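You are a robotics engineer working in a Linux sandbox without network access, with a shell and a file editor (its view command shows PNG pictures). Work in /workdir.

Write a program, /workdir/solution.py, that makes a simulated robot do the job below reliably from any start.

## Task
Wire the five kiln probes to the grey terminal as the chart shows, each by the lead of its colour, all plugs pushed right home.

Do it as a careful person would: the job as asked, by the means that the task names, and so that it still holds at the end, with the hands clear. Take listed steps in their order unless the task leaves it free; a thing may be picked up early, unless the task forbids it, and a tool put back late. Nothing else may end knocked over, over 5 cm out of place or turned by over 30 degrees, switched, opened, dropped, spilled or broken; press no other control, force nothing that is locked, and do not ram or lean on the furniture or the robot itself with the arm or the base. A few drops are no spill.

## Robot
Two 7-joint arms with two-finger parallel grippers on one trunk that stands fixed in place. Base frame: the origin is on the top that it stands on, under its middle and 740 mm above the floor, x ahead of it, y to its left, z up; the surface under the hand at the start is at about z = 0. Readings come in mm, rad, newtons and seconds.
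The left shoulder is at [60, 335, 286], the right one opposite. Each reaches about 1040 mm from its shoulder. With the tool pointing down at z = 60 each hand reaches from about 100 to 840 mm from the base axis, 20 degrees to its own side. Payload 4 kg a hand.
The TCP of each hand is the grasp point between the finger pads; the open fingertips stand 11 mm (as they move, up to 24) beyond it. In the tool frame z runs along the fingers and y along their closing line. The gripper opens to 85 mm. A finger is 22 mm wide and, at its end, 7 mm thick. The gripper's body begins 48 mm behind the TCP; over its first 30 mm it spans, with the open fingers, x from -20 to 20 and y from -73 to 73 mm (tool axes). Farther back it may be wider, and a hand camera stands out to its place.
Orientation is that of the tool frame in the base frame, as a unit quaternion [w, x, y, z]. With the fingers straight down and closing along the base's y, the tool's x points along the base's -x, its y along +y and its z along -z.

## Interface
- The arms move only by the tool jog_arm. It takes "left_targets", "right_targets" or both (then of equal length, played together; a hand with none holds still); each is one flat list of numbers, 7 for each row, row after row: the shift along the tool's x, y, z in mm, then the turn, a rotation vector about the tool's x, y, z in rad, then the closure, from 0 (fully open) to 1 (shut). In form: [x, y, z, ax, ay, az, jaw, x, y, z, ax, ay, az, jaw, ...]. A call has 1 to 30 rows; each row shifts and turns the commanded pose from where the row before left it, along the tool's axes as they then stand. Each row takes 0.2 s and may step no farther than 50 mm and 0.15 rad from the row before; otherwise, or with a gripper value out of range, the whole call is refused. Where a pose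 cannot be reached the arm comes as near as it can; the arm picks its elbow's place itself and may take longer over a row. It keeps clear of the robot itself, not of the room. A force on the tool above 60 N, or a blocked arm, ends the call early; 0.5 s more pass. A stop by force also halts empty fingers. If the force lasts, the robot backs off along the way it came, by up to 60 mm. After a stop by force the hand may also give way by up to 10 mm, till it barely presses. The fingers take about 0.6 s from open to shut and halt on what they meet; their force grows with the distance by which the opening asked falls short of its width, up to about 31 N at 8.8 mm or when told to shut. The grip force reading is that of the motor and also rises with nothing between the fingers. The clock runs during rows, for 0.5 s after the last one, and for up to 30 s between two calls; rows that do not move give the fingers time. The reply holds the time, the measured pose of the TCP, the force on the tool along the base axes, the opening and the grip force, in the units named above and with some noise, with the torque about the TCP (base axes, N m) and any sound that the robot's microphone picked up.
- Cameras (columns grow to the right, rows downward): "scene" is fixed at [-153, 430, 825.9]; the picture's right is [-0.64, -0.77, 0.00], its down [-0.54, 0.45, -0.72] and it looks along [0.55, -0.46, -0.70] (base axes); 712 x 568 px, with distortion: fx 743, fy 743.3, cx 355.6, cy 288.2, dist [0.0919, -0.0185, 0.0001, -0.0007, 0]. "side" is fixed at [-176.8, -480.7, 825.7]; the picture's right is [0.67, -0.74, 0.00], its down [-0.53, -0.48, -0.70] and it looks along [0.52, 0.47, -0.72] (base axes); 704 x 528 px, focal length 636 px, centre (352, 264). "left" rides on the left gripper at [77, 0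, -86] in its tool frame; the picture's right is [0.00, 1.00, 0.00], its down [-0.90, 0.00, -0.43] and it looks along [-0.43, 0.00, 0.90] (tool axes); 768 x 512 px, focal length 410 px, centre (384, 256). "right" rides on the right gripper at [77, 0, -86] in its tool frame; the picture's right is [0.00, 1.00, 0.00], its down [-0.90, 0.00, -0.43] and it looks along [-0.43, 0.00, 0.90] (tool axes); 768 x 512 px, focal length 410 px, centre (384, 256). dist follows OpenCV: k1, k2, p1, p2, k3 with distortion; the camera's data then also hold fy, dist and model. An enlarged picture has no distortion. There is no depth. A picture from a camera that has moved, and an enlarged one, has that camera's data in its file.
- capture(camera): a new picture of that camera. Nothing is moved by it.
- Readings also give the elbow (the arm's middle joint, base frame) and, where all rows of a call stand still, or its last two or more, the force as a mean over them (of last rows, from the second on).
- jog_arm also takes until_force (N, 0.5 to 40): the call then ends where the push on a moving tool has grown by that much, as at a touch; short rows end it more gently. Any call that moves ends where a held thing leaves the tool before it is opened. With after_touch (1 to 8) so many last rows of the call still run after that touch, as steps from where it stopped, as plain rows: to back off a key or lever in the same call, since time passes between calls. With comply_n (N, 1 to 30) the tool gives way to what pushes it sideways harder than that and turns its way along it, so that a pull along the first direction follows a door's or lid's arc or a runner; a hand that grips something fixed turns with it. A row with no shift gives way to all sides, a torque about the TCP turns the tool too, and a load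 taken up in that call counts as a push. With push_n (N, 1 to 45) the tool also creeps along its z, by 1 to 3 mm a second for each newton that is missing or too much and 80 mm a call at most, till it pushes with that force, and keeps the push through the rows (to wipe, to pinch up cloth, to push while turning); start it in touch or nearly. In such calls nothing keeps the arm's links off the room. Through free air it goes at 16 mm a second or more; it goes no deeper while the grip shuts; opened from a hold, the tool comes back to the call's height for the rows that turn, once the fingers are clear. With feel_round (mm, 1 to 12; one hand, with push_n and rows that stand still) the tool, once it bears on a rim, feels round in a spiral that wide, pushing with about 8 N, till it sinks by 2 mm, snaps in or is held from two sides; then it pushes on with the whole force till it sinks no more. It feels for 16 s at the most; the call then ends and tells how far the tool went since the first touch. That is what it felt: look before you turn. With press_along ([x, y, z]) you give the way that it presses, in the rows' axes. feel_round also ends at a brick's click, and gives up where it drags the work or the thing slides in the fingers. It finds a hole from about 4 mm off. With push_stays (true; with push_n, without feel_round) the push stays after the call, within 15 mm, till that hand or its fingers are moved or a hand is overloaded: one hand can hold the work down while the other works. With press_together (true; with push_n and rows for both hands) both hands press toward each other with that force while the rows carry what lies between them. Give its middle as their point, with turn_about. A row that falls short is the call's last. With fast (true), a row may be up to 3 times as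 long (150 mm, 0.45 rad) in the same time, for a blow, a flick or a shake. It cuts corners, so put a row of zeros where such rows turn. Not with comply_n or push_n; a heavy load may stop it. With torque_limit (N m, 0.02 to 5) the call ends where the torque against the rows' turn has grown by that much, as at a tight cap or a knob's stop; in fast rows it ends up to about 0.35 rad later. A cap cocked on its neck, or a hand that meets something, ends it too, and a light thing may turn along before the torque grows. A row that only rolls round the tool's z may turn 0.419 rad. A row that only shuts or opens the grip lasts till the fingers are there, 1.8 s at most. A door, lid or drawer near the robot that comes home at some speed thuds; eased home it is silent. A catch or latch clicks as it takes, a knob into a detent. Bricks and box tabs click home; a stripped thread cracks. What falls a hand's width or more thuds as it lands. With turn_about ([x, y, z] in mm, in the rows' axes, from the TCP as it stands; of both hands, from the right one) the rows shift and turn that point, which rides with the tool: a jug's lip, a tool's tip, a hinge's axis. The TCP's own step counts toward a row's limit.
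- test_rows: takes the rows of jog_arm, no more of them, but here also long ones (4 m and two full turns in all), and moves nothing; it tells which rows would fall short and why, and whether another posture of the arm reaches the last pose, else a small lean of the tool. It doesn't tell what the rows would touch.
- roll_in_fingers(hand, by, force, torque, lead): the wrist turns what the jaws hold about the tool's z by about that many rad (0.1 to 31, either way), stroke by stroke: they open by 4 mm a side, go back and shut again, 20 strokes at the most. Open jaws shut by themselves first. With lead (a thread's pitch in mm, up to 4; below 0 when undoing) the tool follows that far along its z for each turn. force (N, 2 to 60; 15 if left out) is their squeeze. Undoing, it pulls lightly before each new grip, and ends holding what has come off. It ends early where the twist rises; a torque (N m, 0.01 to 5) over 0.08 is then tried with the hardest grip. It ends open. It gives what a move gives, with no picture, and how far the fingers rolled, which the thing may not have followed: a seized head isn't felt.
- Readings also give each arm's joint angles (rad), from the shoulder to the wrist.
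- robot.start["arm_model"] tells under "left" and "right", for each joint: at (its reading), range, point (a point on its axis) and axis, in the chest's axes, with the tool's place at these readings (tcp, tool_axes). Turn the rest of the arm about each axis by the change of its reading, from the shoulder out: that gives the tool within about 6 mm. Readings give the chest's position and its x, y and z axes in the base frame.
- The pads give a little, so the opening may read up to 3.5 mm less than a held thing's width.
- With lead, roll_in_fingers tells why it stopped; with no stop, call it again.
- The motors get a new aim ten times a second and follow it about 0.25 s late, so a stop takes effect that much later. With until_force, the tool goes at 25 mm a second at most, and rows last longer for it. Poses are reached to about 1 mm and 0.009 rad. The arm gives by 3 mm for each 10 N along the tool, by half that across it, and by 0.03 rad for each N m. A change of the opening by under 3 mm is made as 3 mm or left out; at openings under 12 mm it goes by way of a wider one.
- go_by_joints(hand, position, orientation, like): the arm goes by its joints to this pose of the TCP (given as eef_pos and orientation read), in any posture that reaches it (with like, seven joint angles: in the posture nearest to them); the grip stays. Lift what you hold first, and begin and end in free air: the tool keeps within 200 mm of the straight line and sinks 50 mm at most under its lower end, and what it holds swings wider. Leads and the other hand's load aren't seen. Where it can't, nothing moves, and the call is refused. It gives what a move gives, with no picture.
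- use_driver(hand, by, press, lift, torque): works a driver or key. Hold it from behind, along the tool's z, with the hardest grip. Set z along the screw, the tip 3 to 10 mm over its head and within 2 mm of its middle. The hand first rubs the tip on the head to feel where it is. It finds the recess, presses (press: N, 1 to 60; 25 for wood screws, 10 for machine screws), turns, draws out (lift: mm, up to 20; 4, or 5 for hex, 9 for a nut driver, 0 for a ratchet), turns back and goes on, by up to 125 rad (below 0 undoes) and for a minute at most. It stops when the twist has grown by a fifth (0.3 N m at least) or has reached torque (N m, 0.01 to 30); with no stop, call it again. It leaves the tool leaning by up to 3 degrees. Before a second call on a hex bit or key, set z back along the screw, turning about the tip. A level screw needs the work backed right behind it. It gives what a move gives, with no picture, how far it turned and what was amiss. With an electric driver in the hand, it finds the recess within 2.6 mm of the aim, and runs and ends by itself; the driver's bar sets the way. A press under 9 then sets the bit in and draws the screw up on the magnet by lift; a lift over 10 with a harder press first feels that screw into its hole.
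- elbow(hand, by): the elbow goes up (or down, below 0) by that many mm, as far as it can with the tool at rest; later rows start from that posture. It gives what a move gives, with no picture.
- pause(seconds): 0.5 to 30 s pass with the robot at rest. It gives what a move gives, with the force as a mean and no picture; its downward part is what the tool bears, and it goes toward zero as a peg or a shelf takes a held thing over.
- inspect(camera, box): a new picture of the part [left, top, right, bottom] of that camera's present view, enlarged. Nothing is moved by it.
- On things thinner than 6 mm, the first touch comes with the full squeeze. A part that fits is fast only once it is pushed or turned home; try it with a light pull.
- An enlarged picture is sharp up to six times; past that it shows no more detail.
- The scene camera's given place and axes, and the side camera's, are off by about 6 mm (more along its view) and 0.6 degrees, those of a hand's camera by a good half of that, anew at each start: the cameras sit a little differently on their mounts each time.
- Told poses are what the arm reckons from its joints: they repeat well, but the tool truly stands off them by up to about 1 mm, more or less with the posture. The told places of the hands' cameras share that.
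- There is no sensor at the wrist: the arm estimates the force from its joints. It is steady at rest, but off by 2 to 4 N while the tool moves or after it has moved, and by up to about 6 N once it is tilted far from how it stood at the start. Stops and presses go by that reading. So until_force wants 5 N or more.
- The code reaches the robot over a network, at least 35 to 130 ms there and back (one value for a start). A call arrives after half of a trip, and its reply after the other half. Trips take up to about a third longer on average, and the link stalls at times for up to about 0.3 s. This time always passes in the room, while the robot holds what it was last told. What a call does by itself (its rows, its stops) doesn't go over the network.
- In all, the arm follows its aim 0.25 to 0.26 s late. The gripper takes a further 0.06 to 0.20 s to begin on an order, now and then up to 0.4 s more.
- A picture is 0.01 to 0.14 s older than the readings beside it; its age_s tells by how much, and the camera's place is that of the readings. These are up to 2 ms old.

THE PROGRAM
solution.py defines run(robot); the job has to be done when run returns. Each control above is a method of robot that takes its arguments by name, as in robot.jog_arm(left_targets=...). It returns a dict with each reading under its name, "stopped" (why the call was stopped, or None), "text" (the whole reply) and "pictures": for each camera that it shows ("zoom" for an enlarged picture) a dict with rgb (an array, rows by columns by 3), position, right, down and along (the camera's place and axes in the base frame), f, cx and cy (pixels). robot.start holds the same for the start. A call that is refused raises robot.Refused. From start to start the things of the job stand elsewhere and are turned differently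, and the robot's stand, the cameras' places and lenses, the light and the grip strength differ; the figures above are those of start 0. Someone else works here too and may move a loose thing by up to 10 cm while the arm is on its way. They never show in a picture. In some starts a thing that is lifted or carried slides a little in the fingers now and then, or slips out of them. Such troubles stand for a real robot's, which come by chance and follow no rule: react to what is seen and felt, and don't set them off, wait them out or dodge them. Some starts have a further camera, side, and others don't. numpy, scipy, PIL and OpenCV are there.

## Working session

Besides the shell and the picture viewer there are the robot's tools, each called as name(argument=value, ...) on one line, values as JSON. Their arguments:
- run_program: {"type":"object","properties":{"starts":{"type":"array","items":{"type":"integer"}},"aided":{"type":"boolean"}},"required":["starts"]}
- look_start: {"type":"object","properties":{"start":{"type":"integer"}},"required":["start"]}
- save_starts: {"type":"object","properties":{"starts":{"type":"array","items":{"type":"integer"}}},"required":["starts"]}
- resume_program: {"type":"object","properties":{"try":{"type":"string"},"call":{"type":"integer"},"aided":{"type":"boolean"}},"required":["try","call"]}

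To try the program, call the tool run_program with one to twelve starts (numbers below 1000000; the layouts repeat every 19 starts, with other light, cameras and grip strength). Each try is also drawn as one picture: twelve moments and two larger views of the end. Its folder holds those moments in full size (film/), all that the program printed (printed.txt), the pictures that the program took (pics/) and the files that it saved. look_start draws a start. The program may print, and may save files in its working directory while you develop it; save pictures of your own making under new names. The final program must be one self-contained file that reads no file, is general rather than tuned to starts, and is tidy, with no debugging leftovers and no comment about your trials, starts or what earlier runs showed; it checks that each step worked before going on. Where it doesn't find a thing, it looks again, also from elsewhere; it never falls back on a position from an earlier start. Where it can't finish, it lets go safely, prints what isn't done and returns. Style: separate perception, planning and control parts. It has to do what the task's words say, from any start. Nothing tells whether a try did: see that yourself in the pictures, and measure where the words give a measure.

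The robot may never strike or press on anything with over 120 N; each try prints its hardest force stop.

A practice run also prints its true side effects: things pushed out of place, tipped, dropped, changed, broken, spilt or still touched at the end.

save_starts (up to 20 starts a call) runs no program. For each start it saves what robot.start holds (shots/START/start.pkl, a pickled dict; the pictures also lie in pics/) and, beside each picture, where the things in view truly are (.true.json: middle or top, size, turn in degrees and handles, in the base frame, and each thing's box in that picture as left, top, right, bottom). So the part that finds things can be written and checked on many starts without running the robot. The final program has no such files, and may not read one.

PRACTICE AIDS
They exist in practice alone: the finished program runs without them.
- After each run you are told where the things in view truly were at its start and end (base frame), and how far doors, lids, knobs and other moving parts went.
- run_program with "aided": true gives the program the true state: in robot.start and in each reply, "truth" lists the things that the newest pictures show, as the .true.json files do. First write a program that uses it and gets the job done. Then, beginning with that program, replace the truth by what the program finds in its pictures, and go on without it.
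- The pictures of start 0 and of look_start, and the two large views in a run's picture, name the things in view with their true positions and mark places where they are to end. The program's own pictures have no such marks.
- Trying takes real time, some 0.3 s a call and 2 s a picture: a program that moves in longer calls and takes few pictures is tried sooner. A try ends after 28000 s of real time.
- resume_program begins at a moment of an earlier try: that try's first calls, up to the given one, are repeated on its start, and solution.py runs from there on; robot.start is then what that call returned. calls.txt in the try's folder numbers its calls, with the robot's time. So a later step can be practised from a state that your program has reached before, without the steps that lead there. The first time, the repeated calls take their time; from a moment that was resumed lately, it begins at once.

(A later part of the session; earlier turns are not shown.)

run_program(starts=[456,457,458,459,460,461])

```text
start 456: the program ran to its end; ended at 857 s after 382 calls; force stops 0; side effects: none; picture: runs/030_start456/film.png
truly, at the start (base frame, mm): red lead middle [337.0, -18.0, 3.0]; red plug middle [334.0, 242.0, 7.0], turned 1.0 degrees; red plug middle [339.0, -278.0, 7.0], turned -180.0 degrees; yellow lead middle [165.0, -3.0, 3.0]; yellow plug middle [143.0, 256.0, 7.0], turned -176.0 degrees; yellow plug middle [188.0, -262.0, 7.0], turned 5.0 degrees; green lead middle [295.0, -13.0, 3.0]; green plug middle [288.0, 247.0, 7.0], turned -179.0 degrees; green plug middle [302.0, -273.0, 7.0], turned 2.0 degrees; black lead middle [417.0, -31.0, 3.0]; black plug middle [425.0, 229.0, 7.0], turned 178.0 degrees; black plug middle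 [412.0, -291.0, 7.0], turned -1.0 degrees; blue lead middle [267.0, -135.0, 3.0]; blue plug middle [242.0, 123.0, 7.0], turned 6.0 degrees; blue plug middle [291.0, -394.0, 7.0], turned -175.0 degrees; wiring chart middle [715.0, -57.0, 133.0], turned -90.0 degrees
truly, at the end (base frame, mm): red lead middle [369.0, 160.0, 28.0]; red plug middle [455.0, 350.0, 50.0], turned -86.0 degrees; red plug middle [455.0, 50.0, 50.0], turned -92.0 degrees; yellow lead middle [333.0, 138.0, 22.0]; yellow plug middle [455.0, 275.0, 50.0], turned -82.0 degrees; yellow plug middle [455.0, 0.0, 50.0], turned -108.0 degrees; green lead middle [351.0, 90.0, 23.0]; green plug middle [455.0, 200.0, 50.0], turned 85.0 degrees; green plug middle [455.0, 100.0, 50.0], turned -98.0 degrees; black lead middle [363.0, -91.0, 25.0]; black plug middle [455.0, -100.0, 50.0], turned 89.0 degrees; black plug middle [455.0, -215.0, 50.0], turned 90.0 degrees; blue lead middle [359.0, -139.0, 31.0]; blue plug middle [455.0, -50.0, 50.0], turned -86.0 degrees; blue plug middle [455.0, -320.0, 50.0], turned -94.0 degrees; wiring chart middle [715.0, -57.0, 133.0], turned -90.0 degrees
The yellow plug needs another try: it slipped out of the fingers.
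All five probes are wired.

start 457: the program ran to its end; ended at 885 s after 397 calls; force stops 0; side effects: none; picture: runs/030_start457/film.png
truly, at the start (base frame, mm): red lead middle [434.0, -95.0, 3.0]; red plug middle [437.0, 165.0, 7.0], turned 0.0 degrees; red plug middle [430.0, -355.0, 7.0], turned 179.0 degrees; yellow lead middle [205.0, 94.0, 3.0]; yellow plug middle [219.0, 353.0, 7.0], turned 177.0 degrees; yellow plug middle [193.0, -166.0, 7.0], turned -2.0 degrees; green lead middle [316.0, -119.0, 3.0]; green plug middle [293.0, 140.0, 8.0], turned -7.0 degrees; green plug middle [337.0, -377.0, 7.0], turned -176.0 degrees; black lead middle [389.0, -10.0, 3.0]; black plug middle [359.0, 249.0, 7.0], turned -174.0 degrees; black plug middle [421.0, -268.0, 7.0], turned 7.0 degrees; blue lead middle [284.0, 6.0, 3.0]; blue plug middle [313.0, 264.0, 7.0], turned -6.0 degrees; blue plug middle [254.0, -252.0, 7.0], turned 173.0 degrees; wiring chart middle [700.0, -81.0, 133.0], turned -94.0 degrees
truly, at the end (base frame, mm): red lead middle [388.0, 151.0, 36.0]; red plug middle [455.0, 350.0, 50.0], turned 90.0 degrees; red plug middle [455.0, 50.0, 50.0], turned -96.0 degrees; yellow lead middle [334.0, 140.0, 23.0]; yellow plug middle [455.0, 275.0, 50.0], turned -85.0 degrees; yellow plug middle [455.0, 0.0, 50.0], turned 94.0 degrees; green lead middle [316.0, 147.0, 37.0]; green plug middle [455.0, 200.0, 50.0], turned 90.0 degrees; green plug middle [455.0, 100.0, 50.0], turned -96.0 degrees; black lead middle [384.0, -71.0, 33.0]; black plug middle [455.0, -100.0, 50.0], turned -88.0 degrees; black plug middle [455.0, -215.0, 50.0], turned -98.0 degrees; blue lead middle [331.0, -185.0, 23.0]; blue plug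 middle [455.0, -50.0, 50.0], turned -37.0 degrees; blue plug middle [455.0, -320.0, 50.0], turned -96.0 degrees; wiring chart middle [700.0, -81.0, 133.0], turned -94.0 degrees
The yellow plug needs another try: it slipped out of the fingers.
All five probes are wired.

start 458: the program ran to its end; ended at 763 s after 369 calls; force stops 0; side effects: none; picture: runs/030_start458/film.png
truly, at the start (base frame, mm): red lead middle [415.0, -15.0, 4.0]; red plug middle [400.0, 243.0, 7.0], turned 179.0 degrees; red plug middle [418.0, -274.0, 7.0], turned 2.0 degrees; yellow lead middle [348.0, 202.0, 3.0]; yellow plug middle [305.0, 458.0, 7.0], turned -170.0 degrees; yellow plug middle [410.0, -50.0, 8.0], turned 12.0 degrees; green lead middle [296.0, 74.0, 3.0]; green plug middle [291.0, 335.0, 7.0], turned -179.0 degrees; green plug middle [301.0, -185.0, 7.0], turned 2.0 degrees; black lead middle [401.0, 103.0, 3.0]; black plug middle [426.0, 360.0, 7.0], turned 174.0 degrees; black plug middle [373.0, -154.0, 7.0], turned -3.0 degrees; blue lead middle [238.0, 56.0, 3.0]; blue plug middle [256.0, 315.0, 7.0], turned -4.0 degrees; blue plug middle [218.0, -204.0, 7.0], turned 175.0 degrees; wiring chart middle [714.0, 55.0, 133.0], turned -90.0 degrees
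truly, at the end (base frame, mm): red lead middle [338.0, 298.0, 19.0]; red plug middle [455.0, 450.0, 50.0], turned -90.0 degrees; red plug middle [455.0, 150.0, 50.0], turned -90.0 degrees; yellow lead middle [337.0, 231.0, 30.0]; yellow plug middle [455.0, 375.0, 50.0], turned 90.0 degrees; yellow plug middle [455.0, 100.0, 50.0], turned 90.0 degrees; green lead middle [322.0, 221.0, 24.0]; green plug middle [455.0, 300.0, 50.0], turned -90.0 degrees; green plug middle [455.0, 200.0, 50.0], turned -94.0 degrees; black lead middle [323.0, -38.0, 22.0]; black plug middle [455.0, 0.0, 50.0], turned -90.0 degrees; black plug middle [455.0, -115.0, 50.0], turned -92.0 degrees; blue lead middle [329.0, -88.0, 26.0]; blue plug middle [455.0, 50.0, 50.0], turned -89.0 degrees; blue plug middle [455.0, -220.0, 50.0], turned -91.0 degrees; wiring chart middle [714.0, 55.0, 133.0], turned -90.0 degrees
The black plug needs another try: it slipped out of the fingers.
All five probes are wired.

start 459: the program ran to its end; ended at 793 s after 346 calls; force stops 0; side effects: none; picture: runs/030_start459/film.png
truly, at the start (base frame, mm): red lead middle [288.0, -48.0, 3.0]; red plug middle [279.0, 211.0, 7.0], turned 2.0 degrees; red plug middle [295.0, -308.0, 7.0], turned -179.0 degrees; yellow lead middle [146.0, 50.0, 3.0]; yellow plug middle [142.0, 309.0, 7.0], turned -180.0 degrees; yellow plug middle [150.0, -211.0, 7.0], turned 1.0 degrees; green lead middle [246.0, 30.0, 3.0]; green plug middle [246.0, 290.0, 7.0], turned 179.0 degrees; green plug middle [246.0, -230.0, 7.0], turned 0.0 degrees; black lead middle [340.0, 119.0, 3.0]; black plug middle [355.0, 379.0, 7.0], turned 177.0 degrees; black plug middle [328.0, -140.0, 7.0], turned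 -2.0 degrees; blue lead middle [196.0, 111.0, 3.0]; blue plug middle [183.0, 370.0, 7.0], turned 3.0 degrees; blue plug middle [208.0, -149.0, 7.0], turned -178.0 degrees; wiring chart middle [646.0, 4.0, 133.0], turned -93.0 degrees
truly, at the end (base frame, mm): red lead middle [338.0, 249.0, 23.0]; red plug middle [405.0, 400.0, 50.0], turned -90.0 degrees; red plug middle [405.0, 100.0, 50.0], turned -90.0 degrees; yellow lead middle [283.0, 177.0, 21.0]; yellow plug middle [405.0, 325.0, 50.0], turned -67.0 degrees; yellow plug middle [405.0, 50.0, 50.0], turned 91.0 degrees; green lead middle [287.0, 176.0, 24.0]; green plug middle [405.0, 250.0, 50.0], turned 90.0 degrees; green plug middle [405.0, 150.0, 50.0], turned 91.0 degrees; black lead middle [272.0, -79.0, 21.0]; black plug middle [405.0, -50.0, 50.0], turned -89.0 degrees; black plug middle [405.0, -165.0, 50.0], turned 94.0 degrees; blue lead middle [280.0, -138.0, 24.0]; blue plug middle [405.0, 0.0, 50.0], turned -89.0 degrees; blue plug middle [405.0, -270.0, 50.0], turned -92.0 degrees; wiring chart middle [646.0, 4.0, 133.0], turned -93.0 degrees
All five probes are wired.

start 460: the program ran to its end; ended at 1074 s after 462 calls; force stops 0; side effects: none; picture: runs/030_start460/film.png
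truly, at the start (base frame, mm): red lead middle [339.0, -65.0, 3.0]; red plug middle [336.0, 195.0, 7.0], turned 1.0 degrees; red plug middle [340.0, -325.0, 7.0], turned 180.0 degrees; yellow lead middle [173.0, -54.0, 3.0]; yellow plug middle [182.0, 205.0, 7.0], turned 178.0 degrees; yellow plug middle [165.0, -314.0, 7.0], turned -1.0 degrees; green lead middle [380.0, -144.0, 3.0]; green plug middle [432.0, 97.0, 7.0], turned 146.0 degrees; green plug middle [416.0, -398.0, 7.0], turned 10.0 degrees; black lead middle [406.0, -31.0, 3.0]; black plug middle [411.0, 227.0, 7.0], turned 178.0 degrees; black plug middle [444.0, -281.0, 7.0], turned 23.0 degrees; blue lead middle [227.0, -151.0, 3.0]; blue plug middle [187.0, 106.0, 7.0], turned 9.0 degrees; blue plug middle [266.0, -408.0, 7.0], turned -172.0 degrees; wiring chart middle [714.0, -145.0, 133.0], turned -90.0 degrees
truly, at the end (base frame, mm): red lead middle [339.0, 104.0, 19.0]; red plug middle [455.0, 250.0, 50.0], turned 70.0 degrees; red plug middle [455.0, -50.0, 50.0], turned -94.0 degrees; yellow lead middle [333.0, 27.0, 37.0]; yellow plug middle [455.0, 175.0, 50.0], turned 59.0 degrees; yellow plug middle [455.0, -100.0, 50.0], turned -94.0 degrees; green lead middle [382.0, -30.0, 41.0]; green plug middle [455.0, 100.0, 50.0], turned 90.0 degrees; green plug middle [455.0, 0.0, 50.0], turned -94.0 degrees; black lead middle [380.0, -188.0, 31.0]; black plug middle [455.0, -200.0, 50.0], turned -90.0 degrees; black plug middle [455.0, -315.0, 50.0], turned -91.0 degrees; blue lead middle [332.0, -287.0, 19.0]; blue plug middle [455.0, -150.0, 50.0], turned -85.0 degrees; blue plug middle [455.0, -420.0, 50.0], turned -92.0 degrees; wiring chart middle [714.0, -145.0, 133.0], turned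 -90.0 degrees
The black plug needs another try: it slipped out of the fingers.
The black plug needs another try: the hand was held back.
All five probes are wired.

start 461: the program ran to its end; ended at 946 s after 423 calls; force stops 0; side effects: none; picture: runs/030_start461/film.png
truly, at the start (base frame, mm): red lead middle [420.0, -109.0, 4.0]; red plug middle [335.0, 133.0, 7.0], turned -153.0 degrees; red plug middle [433.0, -364.0, 7.0], turned -5.0 degrees; yellow lead middle [206.0, 89.0, 3.0]; yellow plug middle [185.0, 347.0, 7.0], turned -176.0 degrees; yellow plug middle [227.0, -171.0, 7.0], turned 5.0 degrees; green lead middle [318.0, 50.0, 3.0]; green plug middle [339.0, 309.0, 7.0], turned 175.0 degrees; green plug middle [296.0, -209.0, 8.0], turned -26.0 degrees; black lead middle [418.0, 21.0, 3.0]; black plug middle [423.0, 280.0, 7.0], turned 2.0 degrees; black plug middle [358.0, -229.0, 7.0], turned 154.0 degrees; blue lead middle [296.0, -80.0, 3.0]; blue plug middle [258.0, 177.0, 7.0], turned 9.0 degrees; blue plug middle [332.0, -337.0, 7.0], turned -172.0 degrees; wiring chart middle [714.0, -45.0, 133.0], turned -90.0 degrees
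truly, at the end (base frame, mm): red lead middle [342.0, 186.0, 24.0]; red plug middle [455.0, 350.0, 50.0], turned -88.0 degrees; red plug middle [455.0, 50.0, 50.0], turned -90.0 degrees; yellow lead middle [333.0, 139.0, 22.0]; yellow plug middle [455.0, 275.0, 50.0], turned -48.0 degrees; yellow plug middle [455.0, 0.0, 50.0], turned 92.0 degrees; green lead middle [364.0, 107.0, 26.0]; green plug middle [455.0, 200.0, 50.0], turned -90.0 degrees; green plug middle [455.0, 100.0, 50.0], turned -89.0 degrees; black lead middle [389.0, -72.0, 40.0]; black plug middle [455.0, -100.0, 50.0], turned -90.0 degrees; black plug middle [455.0, -215.0, 50.0], turned 94.0 degrees; blue lead middle [370.0, -140.0, 22.0]; blue plug middle [455.0, -50.0, 50.0], turned -86.0 degrees; blue plug middle [455.0, -320.0, 50.0], turned -95.0 degrees; wiring chart middle [714.0, -45.0, 133.0], turned -90.0 degrees
The black plug needs another try: the hand was held back.
The black plug needs another try: the hand was held back.
All five probes are wired.
```

run_program(starts=[462,463,464,465,466,467])

```text
start 462: the program ran to its end; ended at 679 s after 321 calls; force stops 0; side effects: none; picture: runs/031_start462/film.png
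truly, at the start (base frame, mm): red lead middle [385.0, 27.0, 5.0]; red plug middle [417.0, 283.0, 7.0], turned -12.0 degrees; red plug middle [340.0, -226.0, 7.0], turned 172.0 degrees; yellow lead middle [202.0, 136.0, 3.0]; yellow plug middle [207.0, 396.0, 7.0], turned 179.0 degrees; yellow plug middle [198.0, -124.0, 7.0], turned 0.0 degrees; green lead middle [362.0, -114.0, 5.0]; green plug middle [402.0, 142.0, 7.0], turned -179.0 degrees; green plug middle [302.0, -366.0, 7.0], turned -15.0 degrees; black lead middle [353.0, 6.0, 4.0]; black plug middle [313.0, 263.0, 8.0], turned -3.0 degrees; black plug middle [390.0, -251.0, 7.0], turned -177.0 degrees; blue lead middle [321.0, 128.0, 3.0]; blue plug middle [322.0, 388.0, 7.0], turned 2.0 degrees; blue plug middle [316.0, -131.0, 7.0], turned 179.0 degrees; wiring chart middle [704.0, -76.0, 133.0], turned -93.0 degrees
truly, at the end (base frame, mm): red lead middle [386.0, 194.0, 24.0]; red plug middle [455.0, 350.0, 50.0], turned -90.0 degrees; red plug middle [455.0, 50.0, 50.0], turned -90.0 degrees; yellow lead middle [368.0, 86.0, 45.0]; yellow plug middle [455.0, 275.0, 50.0], turned -88.0 degrees; yellow plug middle [455.0, 0.0, 50.0], turned -85.0 degrees; green lead middle [391.0, 97.0, 26.0]; green plug middle [455.0, 200.0, 50.0], turned 89.0 degrees; green plug middle [455.0, 100.0, 50.0], turned 91.0 degrees; black lead middle [383.0, -89.0, 23.0]; black plug middle [455.0, -100.0, 50.0], turned -87.0 degrees; black plug middle [455.0, -215.0, 50.0], turned 91.0 degrees; blue lead middle [333.0, -176.0, 23.0]; blue plug middle [455.0, -50.0, 50.0], turned -84.0 degrees; blue plug middle [455.0, -320.0, 50.0], turned 104.0 degrees; wiring chart middle [704.0, -76.0, 133.0], turned -93.0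 degrees
All five probes are wired.

start 463: the program ran to its end; ended at 807 s after 383 calls; force stops 0; side effects: none; picture: runs/031_start463/film.png
truly, at the start (base frame, mm): red lead middle [425.0, 83.0, 3.0]; red plug middle [419.0, 343.0, 7.0], turned 2.0 degrees; red plug middle [430.0, -177.0, 7.0], turned -179.0 degrees; yellow lead middle [165.0, -2.0, 3.0]; yellow plug middle [148.0, 258.0, 7.0], turned -176.0 degrees; yellow plug middle [184.0, -261.0, 7.0], turned 5.0 degrees; green lead middle [287.0, -7.0, 3.0]; green plug middle [288.0, 253.0, 7.0], turned 179.0 degrees; green plug middle [287.0, -267.0, 7.0], turned 0.0 degrees; black lead middle [392.0, -83.0, 3.0]; black plug middle [397.0, 177.0, 7.0], turned 178.0 degrees; black plug middle [388.0, -343.0, 7.0], turned -1.0 degrees; blue lead middle [236.0, 79.0, 3.0]; blue plug middle [233.0, 339.0, 7.0], turned 1.0 degrees; blue plug middle [236.0, -181.0, 7.0], turned 180.0 degrees; wiring chart middle [700.0, -60.0, 133.0], turned -87.0 degrees
truly, at the end (base frame, mm): red lead middle [366.0, 173.0, 17.0]; red plug middle [455.0, 350.0, 50.0], turned -87.0 degrees; red plug middle [455.0, 50.0, 50.0], turned -90.0 degrees; yellow lead middle [332.0, 137.0, 25.0]; yellow plug middle [455.0, 275.0, 50.0], turned -89.0 degrees; yellow plug middle [455.0, 0.0, 50.0], turned -92.0 degrees; green lead middle [321.0, 135.0, 21.0]; green plug middle [455.0, 200.0, 50.0], turned -89.0 degrees; green plug middle [455.0, 100.0, 50.0], turned 92.0 degrees; black lead middle [378.0, -84.0, 26.0]; black plug middle [455.0, -100.0, 50.0], turned -90.0 degrees; black plug middle [455.0, -215.0, 50.0], turned 92.0 degrees; blue lead middle [330.0, -188.0, 23.0]; blue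 plug middle [455.0, -50.0, 50.0], turned -89.0 degrees; blue plug middle [455.0, -320.0, 50.0], turned -139.0 degrees; wiring chart middle [700.0, -60.0, 133.0], turned -87.0 degrees
All five probes are wired.

start 464: the program ran to its end; ended at 789 s after 360 calls; force stops 0; side effects: none; picture: runs/031_start464/film.png
truly, at the start (base frame, mm): red lead middle [332.0, -181.0, 3.0]; red plug middle [324.0, 79.0, 7.0], turned 2.0 degrees; red plug middle [338.0, -441.0, 7.0], turned -179.0 degrees; yellow lead middle [192.0, -89.0, 3.0]; yellow plug middle [169.0, 170.0, 7.0], turned -175.0 degrees; yellow plug middle [217.0, -348.0, 7.0], turned 6.0 degrees; green lead middle [307.0, -40.0, 3.0]; green plug middle [315.0, 220.0, 7.0], turned 178.0 degrees; green plug middle [301.0, -299.0, 7.0], turned -1.0 degrees; black lead middle [374.0, 50.0, 3.0]; black plug middle [345.0, 309.0, 7.0], turned -174.0 degrees; black plug middle [404.0, -208.0, 7.0], turned 7.0 degrees; blue lead middle [256.0, 16.0, 3.0]; blue plug middle [274.0, 275.0, 7.0], turned -4.0 degrees; blue plug middle [236.0, -243.0, 7.0], turned 175.0 degrees
truly, at the end (base frame, mm): red lead middle [342.0, 142.0, 19.0]; red plug middle [455.0, 300.0, 50.0], turned -86.0 degrees; red plug middle [455.0, 0.0, 50.0], turned -91.0 degrees; yellow lead middle [332.0, 89.0, 25.0]; yellow plug middle [455.0, 225.0, 50.0], turned -85.0 degrees; yellow plug middle [455.0, -50.0, 50.0], turned -90.0 degrees; green lead middle [323.0, 76.0, 21.0]; green plug middle [455.0, 150.0, 50.0], turned -90.0 degrees; green plug middle [455.0, 50.0, 50.0], turned 91.0 degrees; black lead middle [316.0, -198.0, 31.0]; black plug middle [455.0, -150.0, 50.0], turned 85.0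 degrees; black plug middle [455.0, -265.0, 50.0], turned 90.0 degrees; blue lead middle [331.0, -236.0, 22.0]; blue plug middle [455.0, -100.0, 50.0], turned -89.0 degrees; blue plug middle [455.0, -370.0, 50.0], turned -92.0 degrees; wiring chart middle [692.0, -119.0, 133.0], turned -88.0 degrees
All five probes are wired.

start 465: the program ran to its end; ended at 1003 s after 429 calls; force stops 0; side effects: none; picture: runs/031_start465/film.png
truly, at the start (base frame, mm): red lead middle [367.0, -99.0, 4.0]; red plug middle [352.0, 152.0, 7.0], turned -9.0 degrees; red plug middle [376.0, -348.0, 7.0], turned 165.0 degrees; yellow lead middle [175.0, -6.0, 3.0]; yellow plug middle [212.0, 251.0, 7.0], turned 171.0 degrees; yellow plug middle [139.0, -264.0, 7.0], turned -8.0 degrees; green lead middle [301.0, 3.0, 3.0]; green plug middle [299.0, 263.0, 7.0], turned 180.0 degrees; green plug middle [303.0, -256.0, 7.0], turned 1.0 degrees; black lead middle [378.0, 18.0, 3.0]; black plug middle [390.0, 275.0, 7.0], turned 178.0 degrees; black plug middle [363.0, -238.0, 7.0], turned 7.0 degrees; blue lead middle [373.0, 114.0, 4.0]; blue plug middle [339.0, 370.0, 7.0], turned 7.0 degrees; blue plug middle [410.0, -143.0, 7.0], turned -175.0 degrees; wiring chart middle [692.0, -64.0, 133.0], turned -85.0 degrees
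truly, at the end (base frame, mm): red lead middle [337.0, 197.0, 21.0]; red plug middle [455.0, 350.0, 50.0], turned 86.0 degrees; red plug middle [455.0, 50.0, 50.0], turned -91.0 degrees; yellow lead middle [332.0, 141.0, 25.0]; yellow plug middle [455.0, 275.0, 50.0], turned -89.0 degrees; yellow plug middle [455.0, 0.0, 50.0], turned -91.0 degrees; green lead middle [322.0, 139.0, 21.0]; green plug middle [455.0, 200.0, 50.0], turned -89.0 degrees; green plug middle [455.0, 100.0, 50.0], turned -93.0 degrees; black lead middle [351.0, -126.0, 18.0]; black plug middle [455.0, -100.0, 50.0], turned -89.0 degrees; black plug middle [455.0, -215.0, 50.0], turned 170.0 degrees; blue lead middle [342.0, -161.0, 27.0]; blue plug middle [455.0, -50.0, 50.0], turned 80.0 degrees; blue plug middle [455.0, -320.0, 50.0], turned 89.0 degrees; wiring chart middle [692.0, -64.0, 133.0], turned -85.0 degrees
The blue plug needs another try: the hand was held back.
The blue plug needs another try: the hand was held back.
All five probes are wired.

start 466: the program ran to its end; ended at 639 s after 283 calls; force stops 0; side effects: none; picture: runs/031_start466/film.png
truly, at the start (base frame, mm): red lead middle [386.0, -110.0, 4.0]; red plug middle [347.0, 147.0, 7.0], turned 7.0 degrees; red plug middle [425.0, -367.0, 7.0], turned -172.0 degrees; yellow lead middle [179.0, 55.0, 3.0]; yellow plug middle [191.0, 315.0, 7.0], turned 177.0 degrees; yellow plug middle [169.0, -205.0, 7.0], turned -2.0 degrees; green lead middle [307.0, 8.0, 3.0]; green plug middle [317.0, 268.0, 7.0], turned 177.0 degrees; green plug middle [297.0, -252.0, 7.0], turned -2.0 degrees; black lead middle [366.0, -7.0, 3.0]; black plug middle [366.0, 253.0, 7.0], turned 180.0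 degrees; black plug middle [366.0, -267.0, 7.0], turned 1.0 degrees; blue lead middle [248.0, -49.0, 3.0]; blue plug middle [270.0, 210.0, 7.0], turned -4.0 degrees; blue plug middle [225.0, -308.0, 7.0], turned 174.0 degrees; wiring chart middle [698.0, -55.0, 133.0], turned -93.0 degrees
truly, at the end (base frame, mm): red lead middle [387.0, 155.0, 28.0]; red plug middle [455.0, 350.0, 50.0], turned 90.0 degrees; red plug middle [455.0, 50.0, 50.0], turned 86.0 degrees; yellow lead middle [334.0, 139.0, 22.0]; yellow plug middle [455.0, 275.0, 50.0], turned 47.0 degrees; yellow plug middle [455.0, 0.0, 50.0], turned 91.0 degrees; green lead middle [407.0, 60.0, 50.0]; green plug middle [455.0, 200.0, 50.0], turned 88.0 degrees; green plug middle [455.0, 100.0, 50.0], turned -89.0 degrees; black lead middle [387.0, -73.0, 28.0]; black plug middle [455.0, -100.0, 50.0], turned -88.0 degrees; black plug middle [455.0, -215.0, 50.0], turned 91.0 degrees; blue lead middle [331.0, -186.0, 22.0]; blue plug middle [455.0, -50.0, 50.0], turned -87.0 degrees; blue plug middle [455.0, -320.0, 50.0], turned -94.0 degrees; wiring chart middle [698.0, -55.0, 133.0], turned -93.0 degrees
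All five probes are wired.

start 467: the program ran to its end; ended at 769 s after 366 calls; force stops 0; side effects: none; picture: runs/031_start467/film.png
truly, at the start (base frame, mm): red lead middle [344.0, -94.0, 3.0]; red plug middle [343.0, 166.0, 7.0], turned -3.0 degrees; red plug middle [336.0, -353.0, 7.0], turned 179.0 degrees; yellow lead middle [195.0, -23.0, 3.0]; yellow plug middle [189.0, 236.0, 7.0], turned -179.0 degrees; yellow plug middle [202.0, -283.0, 7.0], turned 2.0 degrees; green lead middle [339.0, 15.0, 3.0]; green plug middle [396.0, 269.0, 7.0], turned 167.0 degrees; green plug middle [282.0, -238.0, 7.0], turned -12.0 degrees; black lead middle [384.0, -118.0, 3.0]; black plug middle [377.0, 142.0, 7.0], turned -179.0 degrees; black plug middle [393.0, -378.0, 7.0], turned 2.0 degrees; blue lead middle [232.0, -121.0, 3.0]; blue plug middle [261.0, 137.0, 7.0], turned -6.0 degrees; blue plug middle [202.0, -380.0, 7.0], turned 173.0 degrees; wiring chart middle [691.0, -180.0, 133.0], turned -96.0 degrees
truly, at the end (base frame, mm): red lead middle [371.0, 60.0, 23.0]; red plug middle [455.0, 250.0, 50.0], turned -90.0 degrees; red plug middle [455.0, -50.0, 50.0], turned -90.0 degrees; yellow lead middle [333.0, 42.0, 22.0]; yellow plug middle [455.0, 175.0, 50.0], turned 79.0 degrees; yellow plug middle [455.0, -100.0, 50.0], turned -92.0 degrees; green lead middle [360.0, 94.0, 24.0]; green plug middle [455.0, 100.0, 50.0], turned 91.0 degrees; green plug middle [455.0, 0.0, 50.0], turned 90.0 degrees; black lead middle [361.0, -187.0, 23.0]; black plug middle [455.0, -200.0, 50.0], turned -90.0 degrees; black plug middle [455.0, -315.0, 50.0], turned -92.0 degrees; blue lead middle [331.0, -288.0, 22.0]; blue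 plug middle [455.0, -150.0, 50.0], turned -84.0 degrees; blue plug middle [455.0, -420.0, 50.0], turned 92.0 degrees; wiring chart middle [691.0, -180.0, 133.0], turned -96.0 degrees
All five probes are wired.
```

run_program(starts=[468,469,470,471,472,473])

```text
start 468: the program ran to its end; ended at 1386 s after 651 calls; force stops 0; side effects: none; picture: runs/032_start468/film.png
truly, at the start (base frame, mm): red lead middle [231.0, -60.0, 3.0]; red plug middle [234.0, 199.0, 7.0], turned 178.0 degrees; red plug middle [234.0, -320.0, 7.0], turned 1.0 degrees; yellow lead middle [201.0, 179.0, 4.0]; yellow plug middle [202.0, 438.0, 7.0], turned -2.0 degrees; yellow plug middle [219.0, -77.0, 8.0], turned -153.0 degrees; green lead middle [209.0, 42.0, 4.0]; green plug middle [217.0, 299.0, 7.0], turned -3.0 degrees; green plug middle [206.0, -215.0, 7.0], turned -175.0 degrees; black lead middle [322.0, 97.0, 3.0]; black plug middle [307.0, 357.0, 7.0], turned -177.0 degrees; black plug middle [340.0, -162.0, 7.0], turned 4.0 degrees; blue lead middle [121.0, 14.0, 3.0]; blue plug middle [133.0, 274.0, 7.0], turned -2.0 degrees; blue plug middle [108.0, -246.0, 7.0], turned 177.0 degrees; wiring chart middle [606.0, -15.0, 133.0], turned -93.0 degrees
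truly, at the end (base frame, mm): red lead middle [288.0, 216.0, 29.0]; red plug middle [355.0, 400.0, 50.0], turned 90.0 degrees; red plug middle [355.0, 100.0, 50.0], turned -85.0 degrees; yellow lead middle [274.0, 188.0, 22.0]; yellow plug middle [355.0, 325.0, 50.0], turned -91.0 degrees; yellow plug middle [355.0, 50.0, 50.0], turned -91.0 degrees; green lead middle [288.0, 171.0, 22.0]; green plug middle [355.0, 250.0, 50.0], turned -89.0 degrees; green plug middle [355.0, 150.0, 50.0], turned -87.0 degrees; black lead middle [311.0, -76.0, 41.0]; black plug middle [355.0, -50.0, 50.0], turned -89.0 degrees; black plug middle [355.0, -165.0, 50.0], turned -87.0 degrees; blue lead middle [230.0, -135.0, 25.0]; blue plug middle [355.0, 0.0, 50.0], turned -87.0 degrees; blue plug middle [355.0, -270.0, 50.0], turned -96.0 degrees; wiring chart middle [606.0, -15.0, 133.0], turned -93.0 degrees
The red plug needs another try: it slipped out of the fingers.
The red plug needs another try: there is no free place within reach.
The red plug needs another try: there is no free place within reach.
All five probes are wired.

start 469: the program ran to its end; ended at 886 s after 375 calls; force stops 0; side effects: none; picture: runs/032_start469/film.png
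truly, at the start (base frame, mm): red lead middle [298.0, -134.0, 4.0]; red plug middle [311.0, 116.0, 7.0], turned -17.0 degrees; red plug middle [313.0, -388.0, 7.0], turned 177.0 degrees; yellow lead middle [124.0, 6.0, 3.0]; yellow plug middle [137.0, 266.0, 7.0], turned 177.0 degrees; yellow plug middle [112.0, -254.0, 7.0], turned -2.0 degrees; green lead middle [255.0, -166.0, 3.0]; green plug middle [251.0, 94.0, 7.0], turned -180.0 degrees; green plug middle [259.0, -426.0, 7.0], turned 1.0 degrees; black lead middle [316.0, -4.0, 3.0]; black plug middle [328.0, 250.0, 7.0], turned 1.0 degrees; black plug middle [234.0, -246.0, 8.0], turned 155.0 degrees; blue lead middle [198.0, -130.0, 3.0]; blue plug middle [184.0, 129.0, 7.0], turned 4.0 degrees; blue plug middle [212.0, -390.0, 7.0], turned -177.0 degrees; wiring chart middle [646.0, -120.0, 133.0], turned -89.0 degrees
truly, at the end (base frame, mm): red lead middle [289.0, 152.0, 20.0]; red plug middle [405.0, 300.0, 50.0], turned 87.0 degrees; red plug middle [405.0, 0.0, 50.0], turned -96.0 degrees; yellow lead middle [290.0, 108.0, 26.0]; yellow plug middle [405.0, 225.0, 50.0], turned -78.0 degrees; yellow plug middle [405.0, -50.0, 50.0], turned -92.0 degrees; green lead middle [272.0, 93.0, 20.0]; green plug middle [405.0, 150.0, 50.0], turned 85.0 degrees; green plug middle [405.0, 50.0, 50.0], turned -95.0 degrees; black lead middle [319.0, -165.0, 20.0]; black plug middle [405.0, -150.0, 50.0], turned -86.0 degrees; black plug middle [405.0, -265.0, 50.0], turned 90.0 degrees; blue lead middle [283.0, -240.0, 22.0]; blue plug middle [405.0, -100.0, 50.0], turned -81.0 degrees; blue plug middle [405.0, -370.0, 50.0], turned 93.0 degrees; wiring chart middle [646.0, -120.0, 133.0], turned -89.0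 degrees
The yellow plug needs another try: it slipped out of the fingers.
All five probes are wired.

start 470: the program ran to its end; ended at 914 s after 437 calls; force stops 0; side effects: none; picture: runs/032_start470/film.png
truly, at the start (base frame, mm): red lead middle [360.0, -79.0, 3.0]; red plug middle [323.0, 179.0, 7.0], turned 8.0 degrees; red plug middle [395.0, -336.0, 7.0], turned -173.0 degrees; yellow lead middle [251.0, 159.0, 3.0]; yellow plug middle [285.0, 417.0, 7.0], turned 172.0 degrees; yellow plug middle [218.0, -99.0, 7.0], turned -7.0 degrees; green lead middle [310.0, 74.0, 3.0]; green plug middle [328.0, 334.0, 7.0], turned 176.0 degrees; green plug middle [293.0, -185.0, 7.0], turned -3.0 degrees; black lead middle [430.0, 45.0, 3.0]; black plug middle [435.0, 305.0, 7.0], turned 179.0 degrees; black plug middle [429.0, -215.0, 7.0], turned 0.0 degrees; blue lead middle [250.0, -42.0, 4.0]; blue plug middle [177.0, 198.0, 7.0], turned 34.0 degrees; blue plug middle [259.0, -300.0, 7.0], turned -180.0 degrees; wiring chart middle [693.0, -27.0, 133.0], turned -96.0 degrees
truly, at the end (base frame, mm): red lead middle [390.0, 234.0, 39.0]; red plug middle [455.0, 400.0, 50.0], turned 89.0 degrees; red plug middle [455.0, 100.0, 50.0], turned -96.0 degrees; yellow lead middle [357.0, 151.0, 21.0]; yellow plug middle [455.0, 325.0, 50.0], turned -87.0 degrees; yellow plug middle [455.0, 50.0, 50.0], turned -99.0 degrees; green lead middle [322.0, 209.0, 22.0]; green plug middle [455.0, 250.0, 50.0], turned 88.0 degrees; green plug middle [455.0, 150.0, 50.0], turned -92.0 degrees; black lead middle [319.0, -105.0, 19.0]; black plug middle [455.0, -50.0, 50.0], turned -87.0 degrees; black plug middle [455.0, -165.0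, 50.0], turned 95.0 degrees; blue lead middle [340.0, -116.0, 24.0]; blue plug middle [455.0, 0.0, 50.0], turned 86.0 degrees; blue plug middle [455.0, -270.0, 50.0], turned 90.0 degrees; wiring chart middle [693.0, -27.0, 133.0], turned -96.0 degrees
The green plug needs another try: it sits badly in the fingers.
The green plug needs another try: the fingers missed it.
All five probes are wired.

start 471: the program ran to its end; ended at 691 s after 321 calls; force stops 0; side effects: none; picture: runs/032_start471/film.png
truly, at the start (base frame, mm): red lead middle [337.0, -15.0, 3.0]; red plug middle [342.0, 245.0, 7.0], turned -1.0 degrees; red plug middle [331.0, -275.0, 7.0], turned 178.0 degrees; yellow lead middle [208.0, 53.0, 3.0]; yellow plug middle [211.0, 313.0, 7.0], turned 179.0 degrees; yellow plug middle [206.0, -207.0, 7.0], turned 0.0 degrees; green lead middle [294.0, -14.0, 3.0]; green plug middle [294.0, 246.0, 7.0], turned 180.0 degrees; green plug middle [295.0, -274.0, 7.0], turned 1.0 degrees; black lead middle [414.0, 21.0, 3.0]; black plug middle [398.0, 281.0, 7.0], turned -177.0 degrees; black plug middle [433.0, -238.0, 7.0], turned 4.0 degrees; blue lead middle [251.0, -11.0, 3.0]; blue plug middle [253.0, 248.0, 7.0], turned 0.0 degrees; blue plug middle [247.0, -272.0, 7.0], turned 179.0 degrees; wiring chart middle [709.0, -75.0, 133.0], turned -92.0 degrees
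truly, at the end (base frame, mm): red lead middle [338.0, 202.0, 21.0]; red plug middle [455.0, 350.0, 50.0], turned -87.0 degrees; red plug middle [455.0, 50.0, 50.0], turned -91.0 degrees; yellow lead middle [332.0, 136.0, 27.0]; yellow plug middle [455.0, 275.0, 50.0], turned -91.0 degrees; yellow plug middle [455.0, 0.0, 50.0], turned -88.0 degrees; green lead middle [325.0, 129.0, 21.0]; green plug middle [455.0, 200.0, 50.0], turned -86.0 degrees; green plug middle [455.0, 100.0, 50.0], turned 92.0 degrees; black lead middle [318.0, -162.0, 21.0]; black plug middle [455.0, -100.0, 50.0], turned -88.0 degrees; black plug middle [455.0, -215.0, 50.0], turned 100.0 degrees; blue lead middle [329.0, -186.0, 26.0]; blue plug middle [455.0, -50.0, 50.0], turned -90.0 degrees; blue plug middle [455.0, -320.0, 50.0], turned -90.0 degrees; wiring chart middle [709.0, -75.0, 133.0], turned -92.0 degrees
All five probes are wired.

start 472: the program ran to its end; ended at 636 s after 294 calls; force stops 0; side effects: none; picture: runs/032_start472/film.png
truly, at the start (base frame, mm): red lead middle [363.0, -110.0, 3.0]; red plug middle [356.0, 150.0, 7.0], turned 4.0 degrees; red plug middle [386.0, -370.0, 7.0], turned -174.0 degrees; yellow lead middle [186.0, -26.0, 3.0]; yellow plug middle [160.0, 232.0, 7.0], turned -175.0 degrees; yellow plug middle [212.0, -285.0, 7.0], turned 6.0 degrees; green lead middle [321.0, -84.0, 3.0]; green plug middle [311.0, 176.0, 7.0], turned -178.0 degrees; green plug middle [332.0, -343.0, 7.0], turned 3.0 degrees; black lead middle [376.0, -14.0, 3.0]; black plug middle [357.0, 246.0, 7.0], turned -176.0 degrees; black plug middle [397.0, -273.0, 7.0], turned 5.0 degrees; blue lead middle [231.0, 55.0, 3.0];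 blue plug middle [207.0, 314.0, 7.0], turned 6.0 degrees; blue plug middle [253.0, -204.0, 7.0], turned -175.0 degrees; wiring chart middle [695.0, -55.0, 133.0], turned -94.0 degrees
truly, at the end (base frame, mm): red lead middle [374.0, 155.0, 33.0]; red plug middle [455.0, 350.0, 50.0], turned -87.0 degrees; red plug middle [455.0, 50.0, 50.0], turned -91.0 degrees; yellow lead middle [333.0, 138.0, 26.0]; yellow plug middle [455.0, 275.0, 50.0], turned 88.0 degrees; yellow plug middle [455.0, 0.0, 50.0], turned 91.0 degrees; green lead middle [319.0, 151.0, 21.0]; green plug middle [455.0, 200.0, 50.0], turned -83.0 degrees; green plug middle [455.0, 100.0, 50.0], turned -93.0 degrees; black lead middle [357.0, -94.0, 24.0]; black plug middle [455.0, -100.0, 50.0], turned -88.0 degrees; black plug middle [455.0, -215.0, 50.0], turned 92.0 degrees; blue lead middle [331.0, -187.0, 22.0]; blue plug middle [455.0, -50.0, 50.0], turned -81.0 degrees; blue plug middle [455.0, -320.0, 50.0], turned 94.0 degrees; wiring chart middle [695.0, -55.0, 133.0], turned -94.0 degrees
All five probes are wired.

start 473: the program ran to its end; ended at 628 s after 281 calls; force stops 0; side effects: none; picture: runs/032_start473/film.png
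truly, at the start (base frame, mm): red lead middle [343.0, -155.0, 4.0]; red plug middle [315.0, 104.0, 7.0], turned 5.0 degrees; red plug middle [364.0, -414.0, 7.0], turned -175.0 degrees; yellow lead middle [185.0, -109.0, 3.0]; yellow plug middle [171.0, 150.0, 7.0], turned -177.0 degrees; yellow plug middle [199.0, -369.0, 7.0], turned 4.0 degrees; green lead middle [337.0, -45.0, 5.0]; green plug middle [334.0, 211.0, 7.0], turned -2.0 degrees; green plug middle [427.0, -269.0, 8.0], turned -95.0 degrees; black lead middle [362.0, 59.0, 3.0]; black plug middle [346.0, 319.0, 7.0], turned -177.0 degrees; black plug middle [381.0, -200.0, 7.0], turned 4.0 degrees; blue lead middle [295.0, -137.0, 3.0]; blue plug middle [268.0, 122.0, 7.0], turned 6.0 degrees; blue plug middle [322.0, -395.0, 7.0], turned -175.0 degrees; wiring chart middle [700.0, -109.0, 133.0], turned -89.0 degrees
truly, at the end (base frame, mm): red lead middle [342.0, 141.0, 21.0]; red plug middle [455.0, 300.0, 50.0], turned 89.0 degrees; red plug middle [455.0, 0.0, 50.0], turned 90.0 degrees; yellow lead middle [333.0, 92.0, 24.0]; yellow plug middle [455.0, 225.0, 50.0], turned 87.0 degrees; yellow plug middle [455.0, -50.0, 50.0], turned -93.0 degrees; green lead middle [326.0, 91.0, 21.0]; green plug middle [455.0, 150.0, 50.0], turned -90.0 degrees; green plug middle [455.0, 50.0, 50.0], turned -90.0 degrees; black lead middle [317.0, -189.0, 25.0]; black plug middle [455.0, -150.0, 50.0], turned -88.0 degrees; black plug middle [455.0, -265.0, 50.0], turned 91.0 degrees; blue lead middle [330.0, -239.0, 23.0]; blue plug middle [455.0, -100.0, 50.0], turned -90.0 degrees; blue plug middle [455.0, -370.0, 50.0], turned -92.0 degrees; wiring chart middle [700.0, -109.0, 133.0], turned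 -89.0 degrees
All five probes are wired.
```

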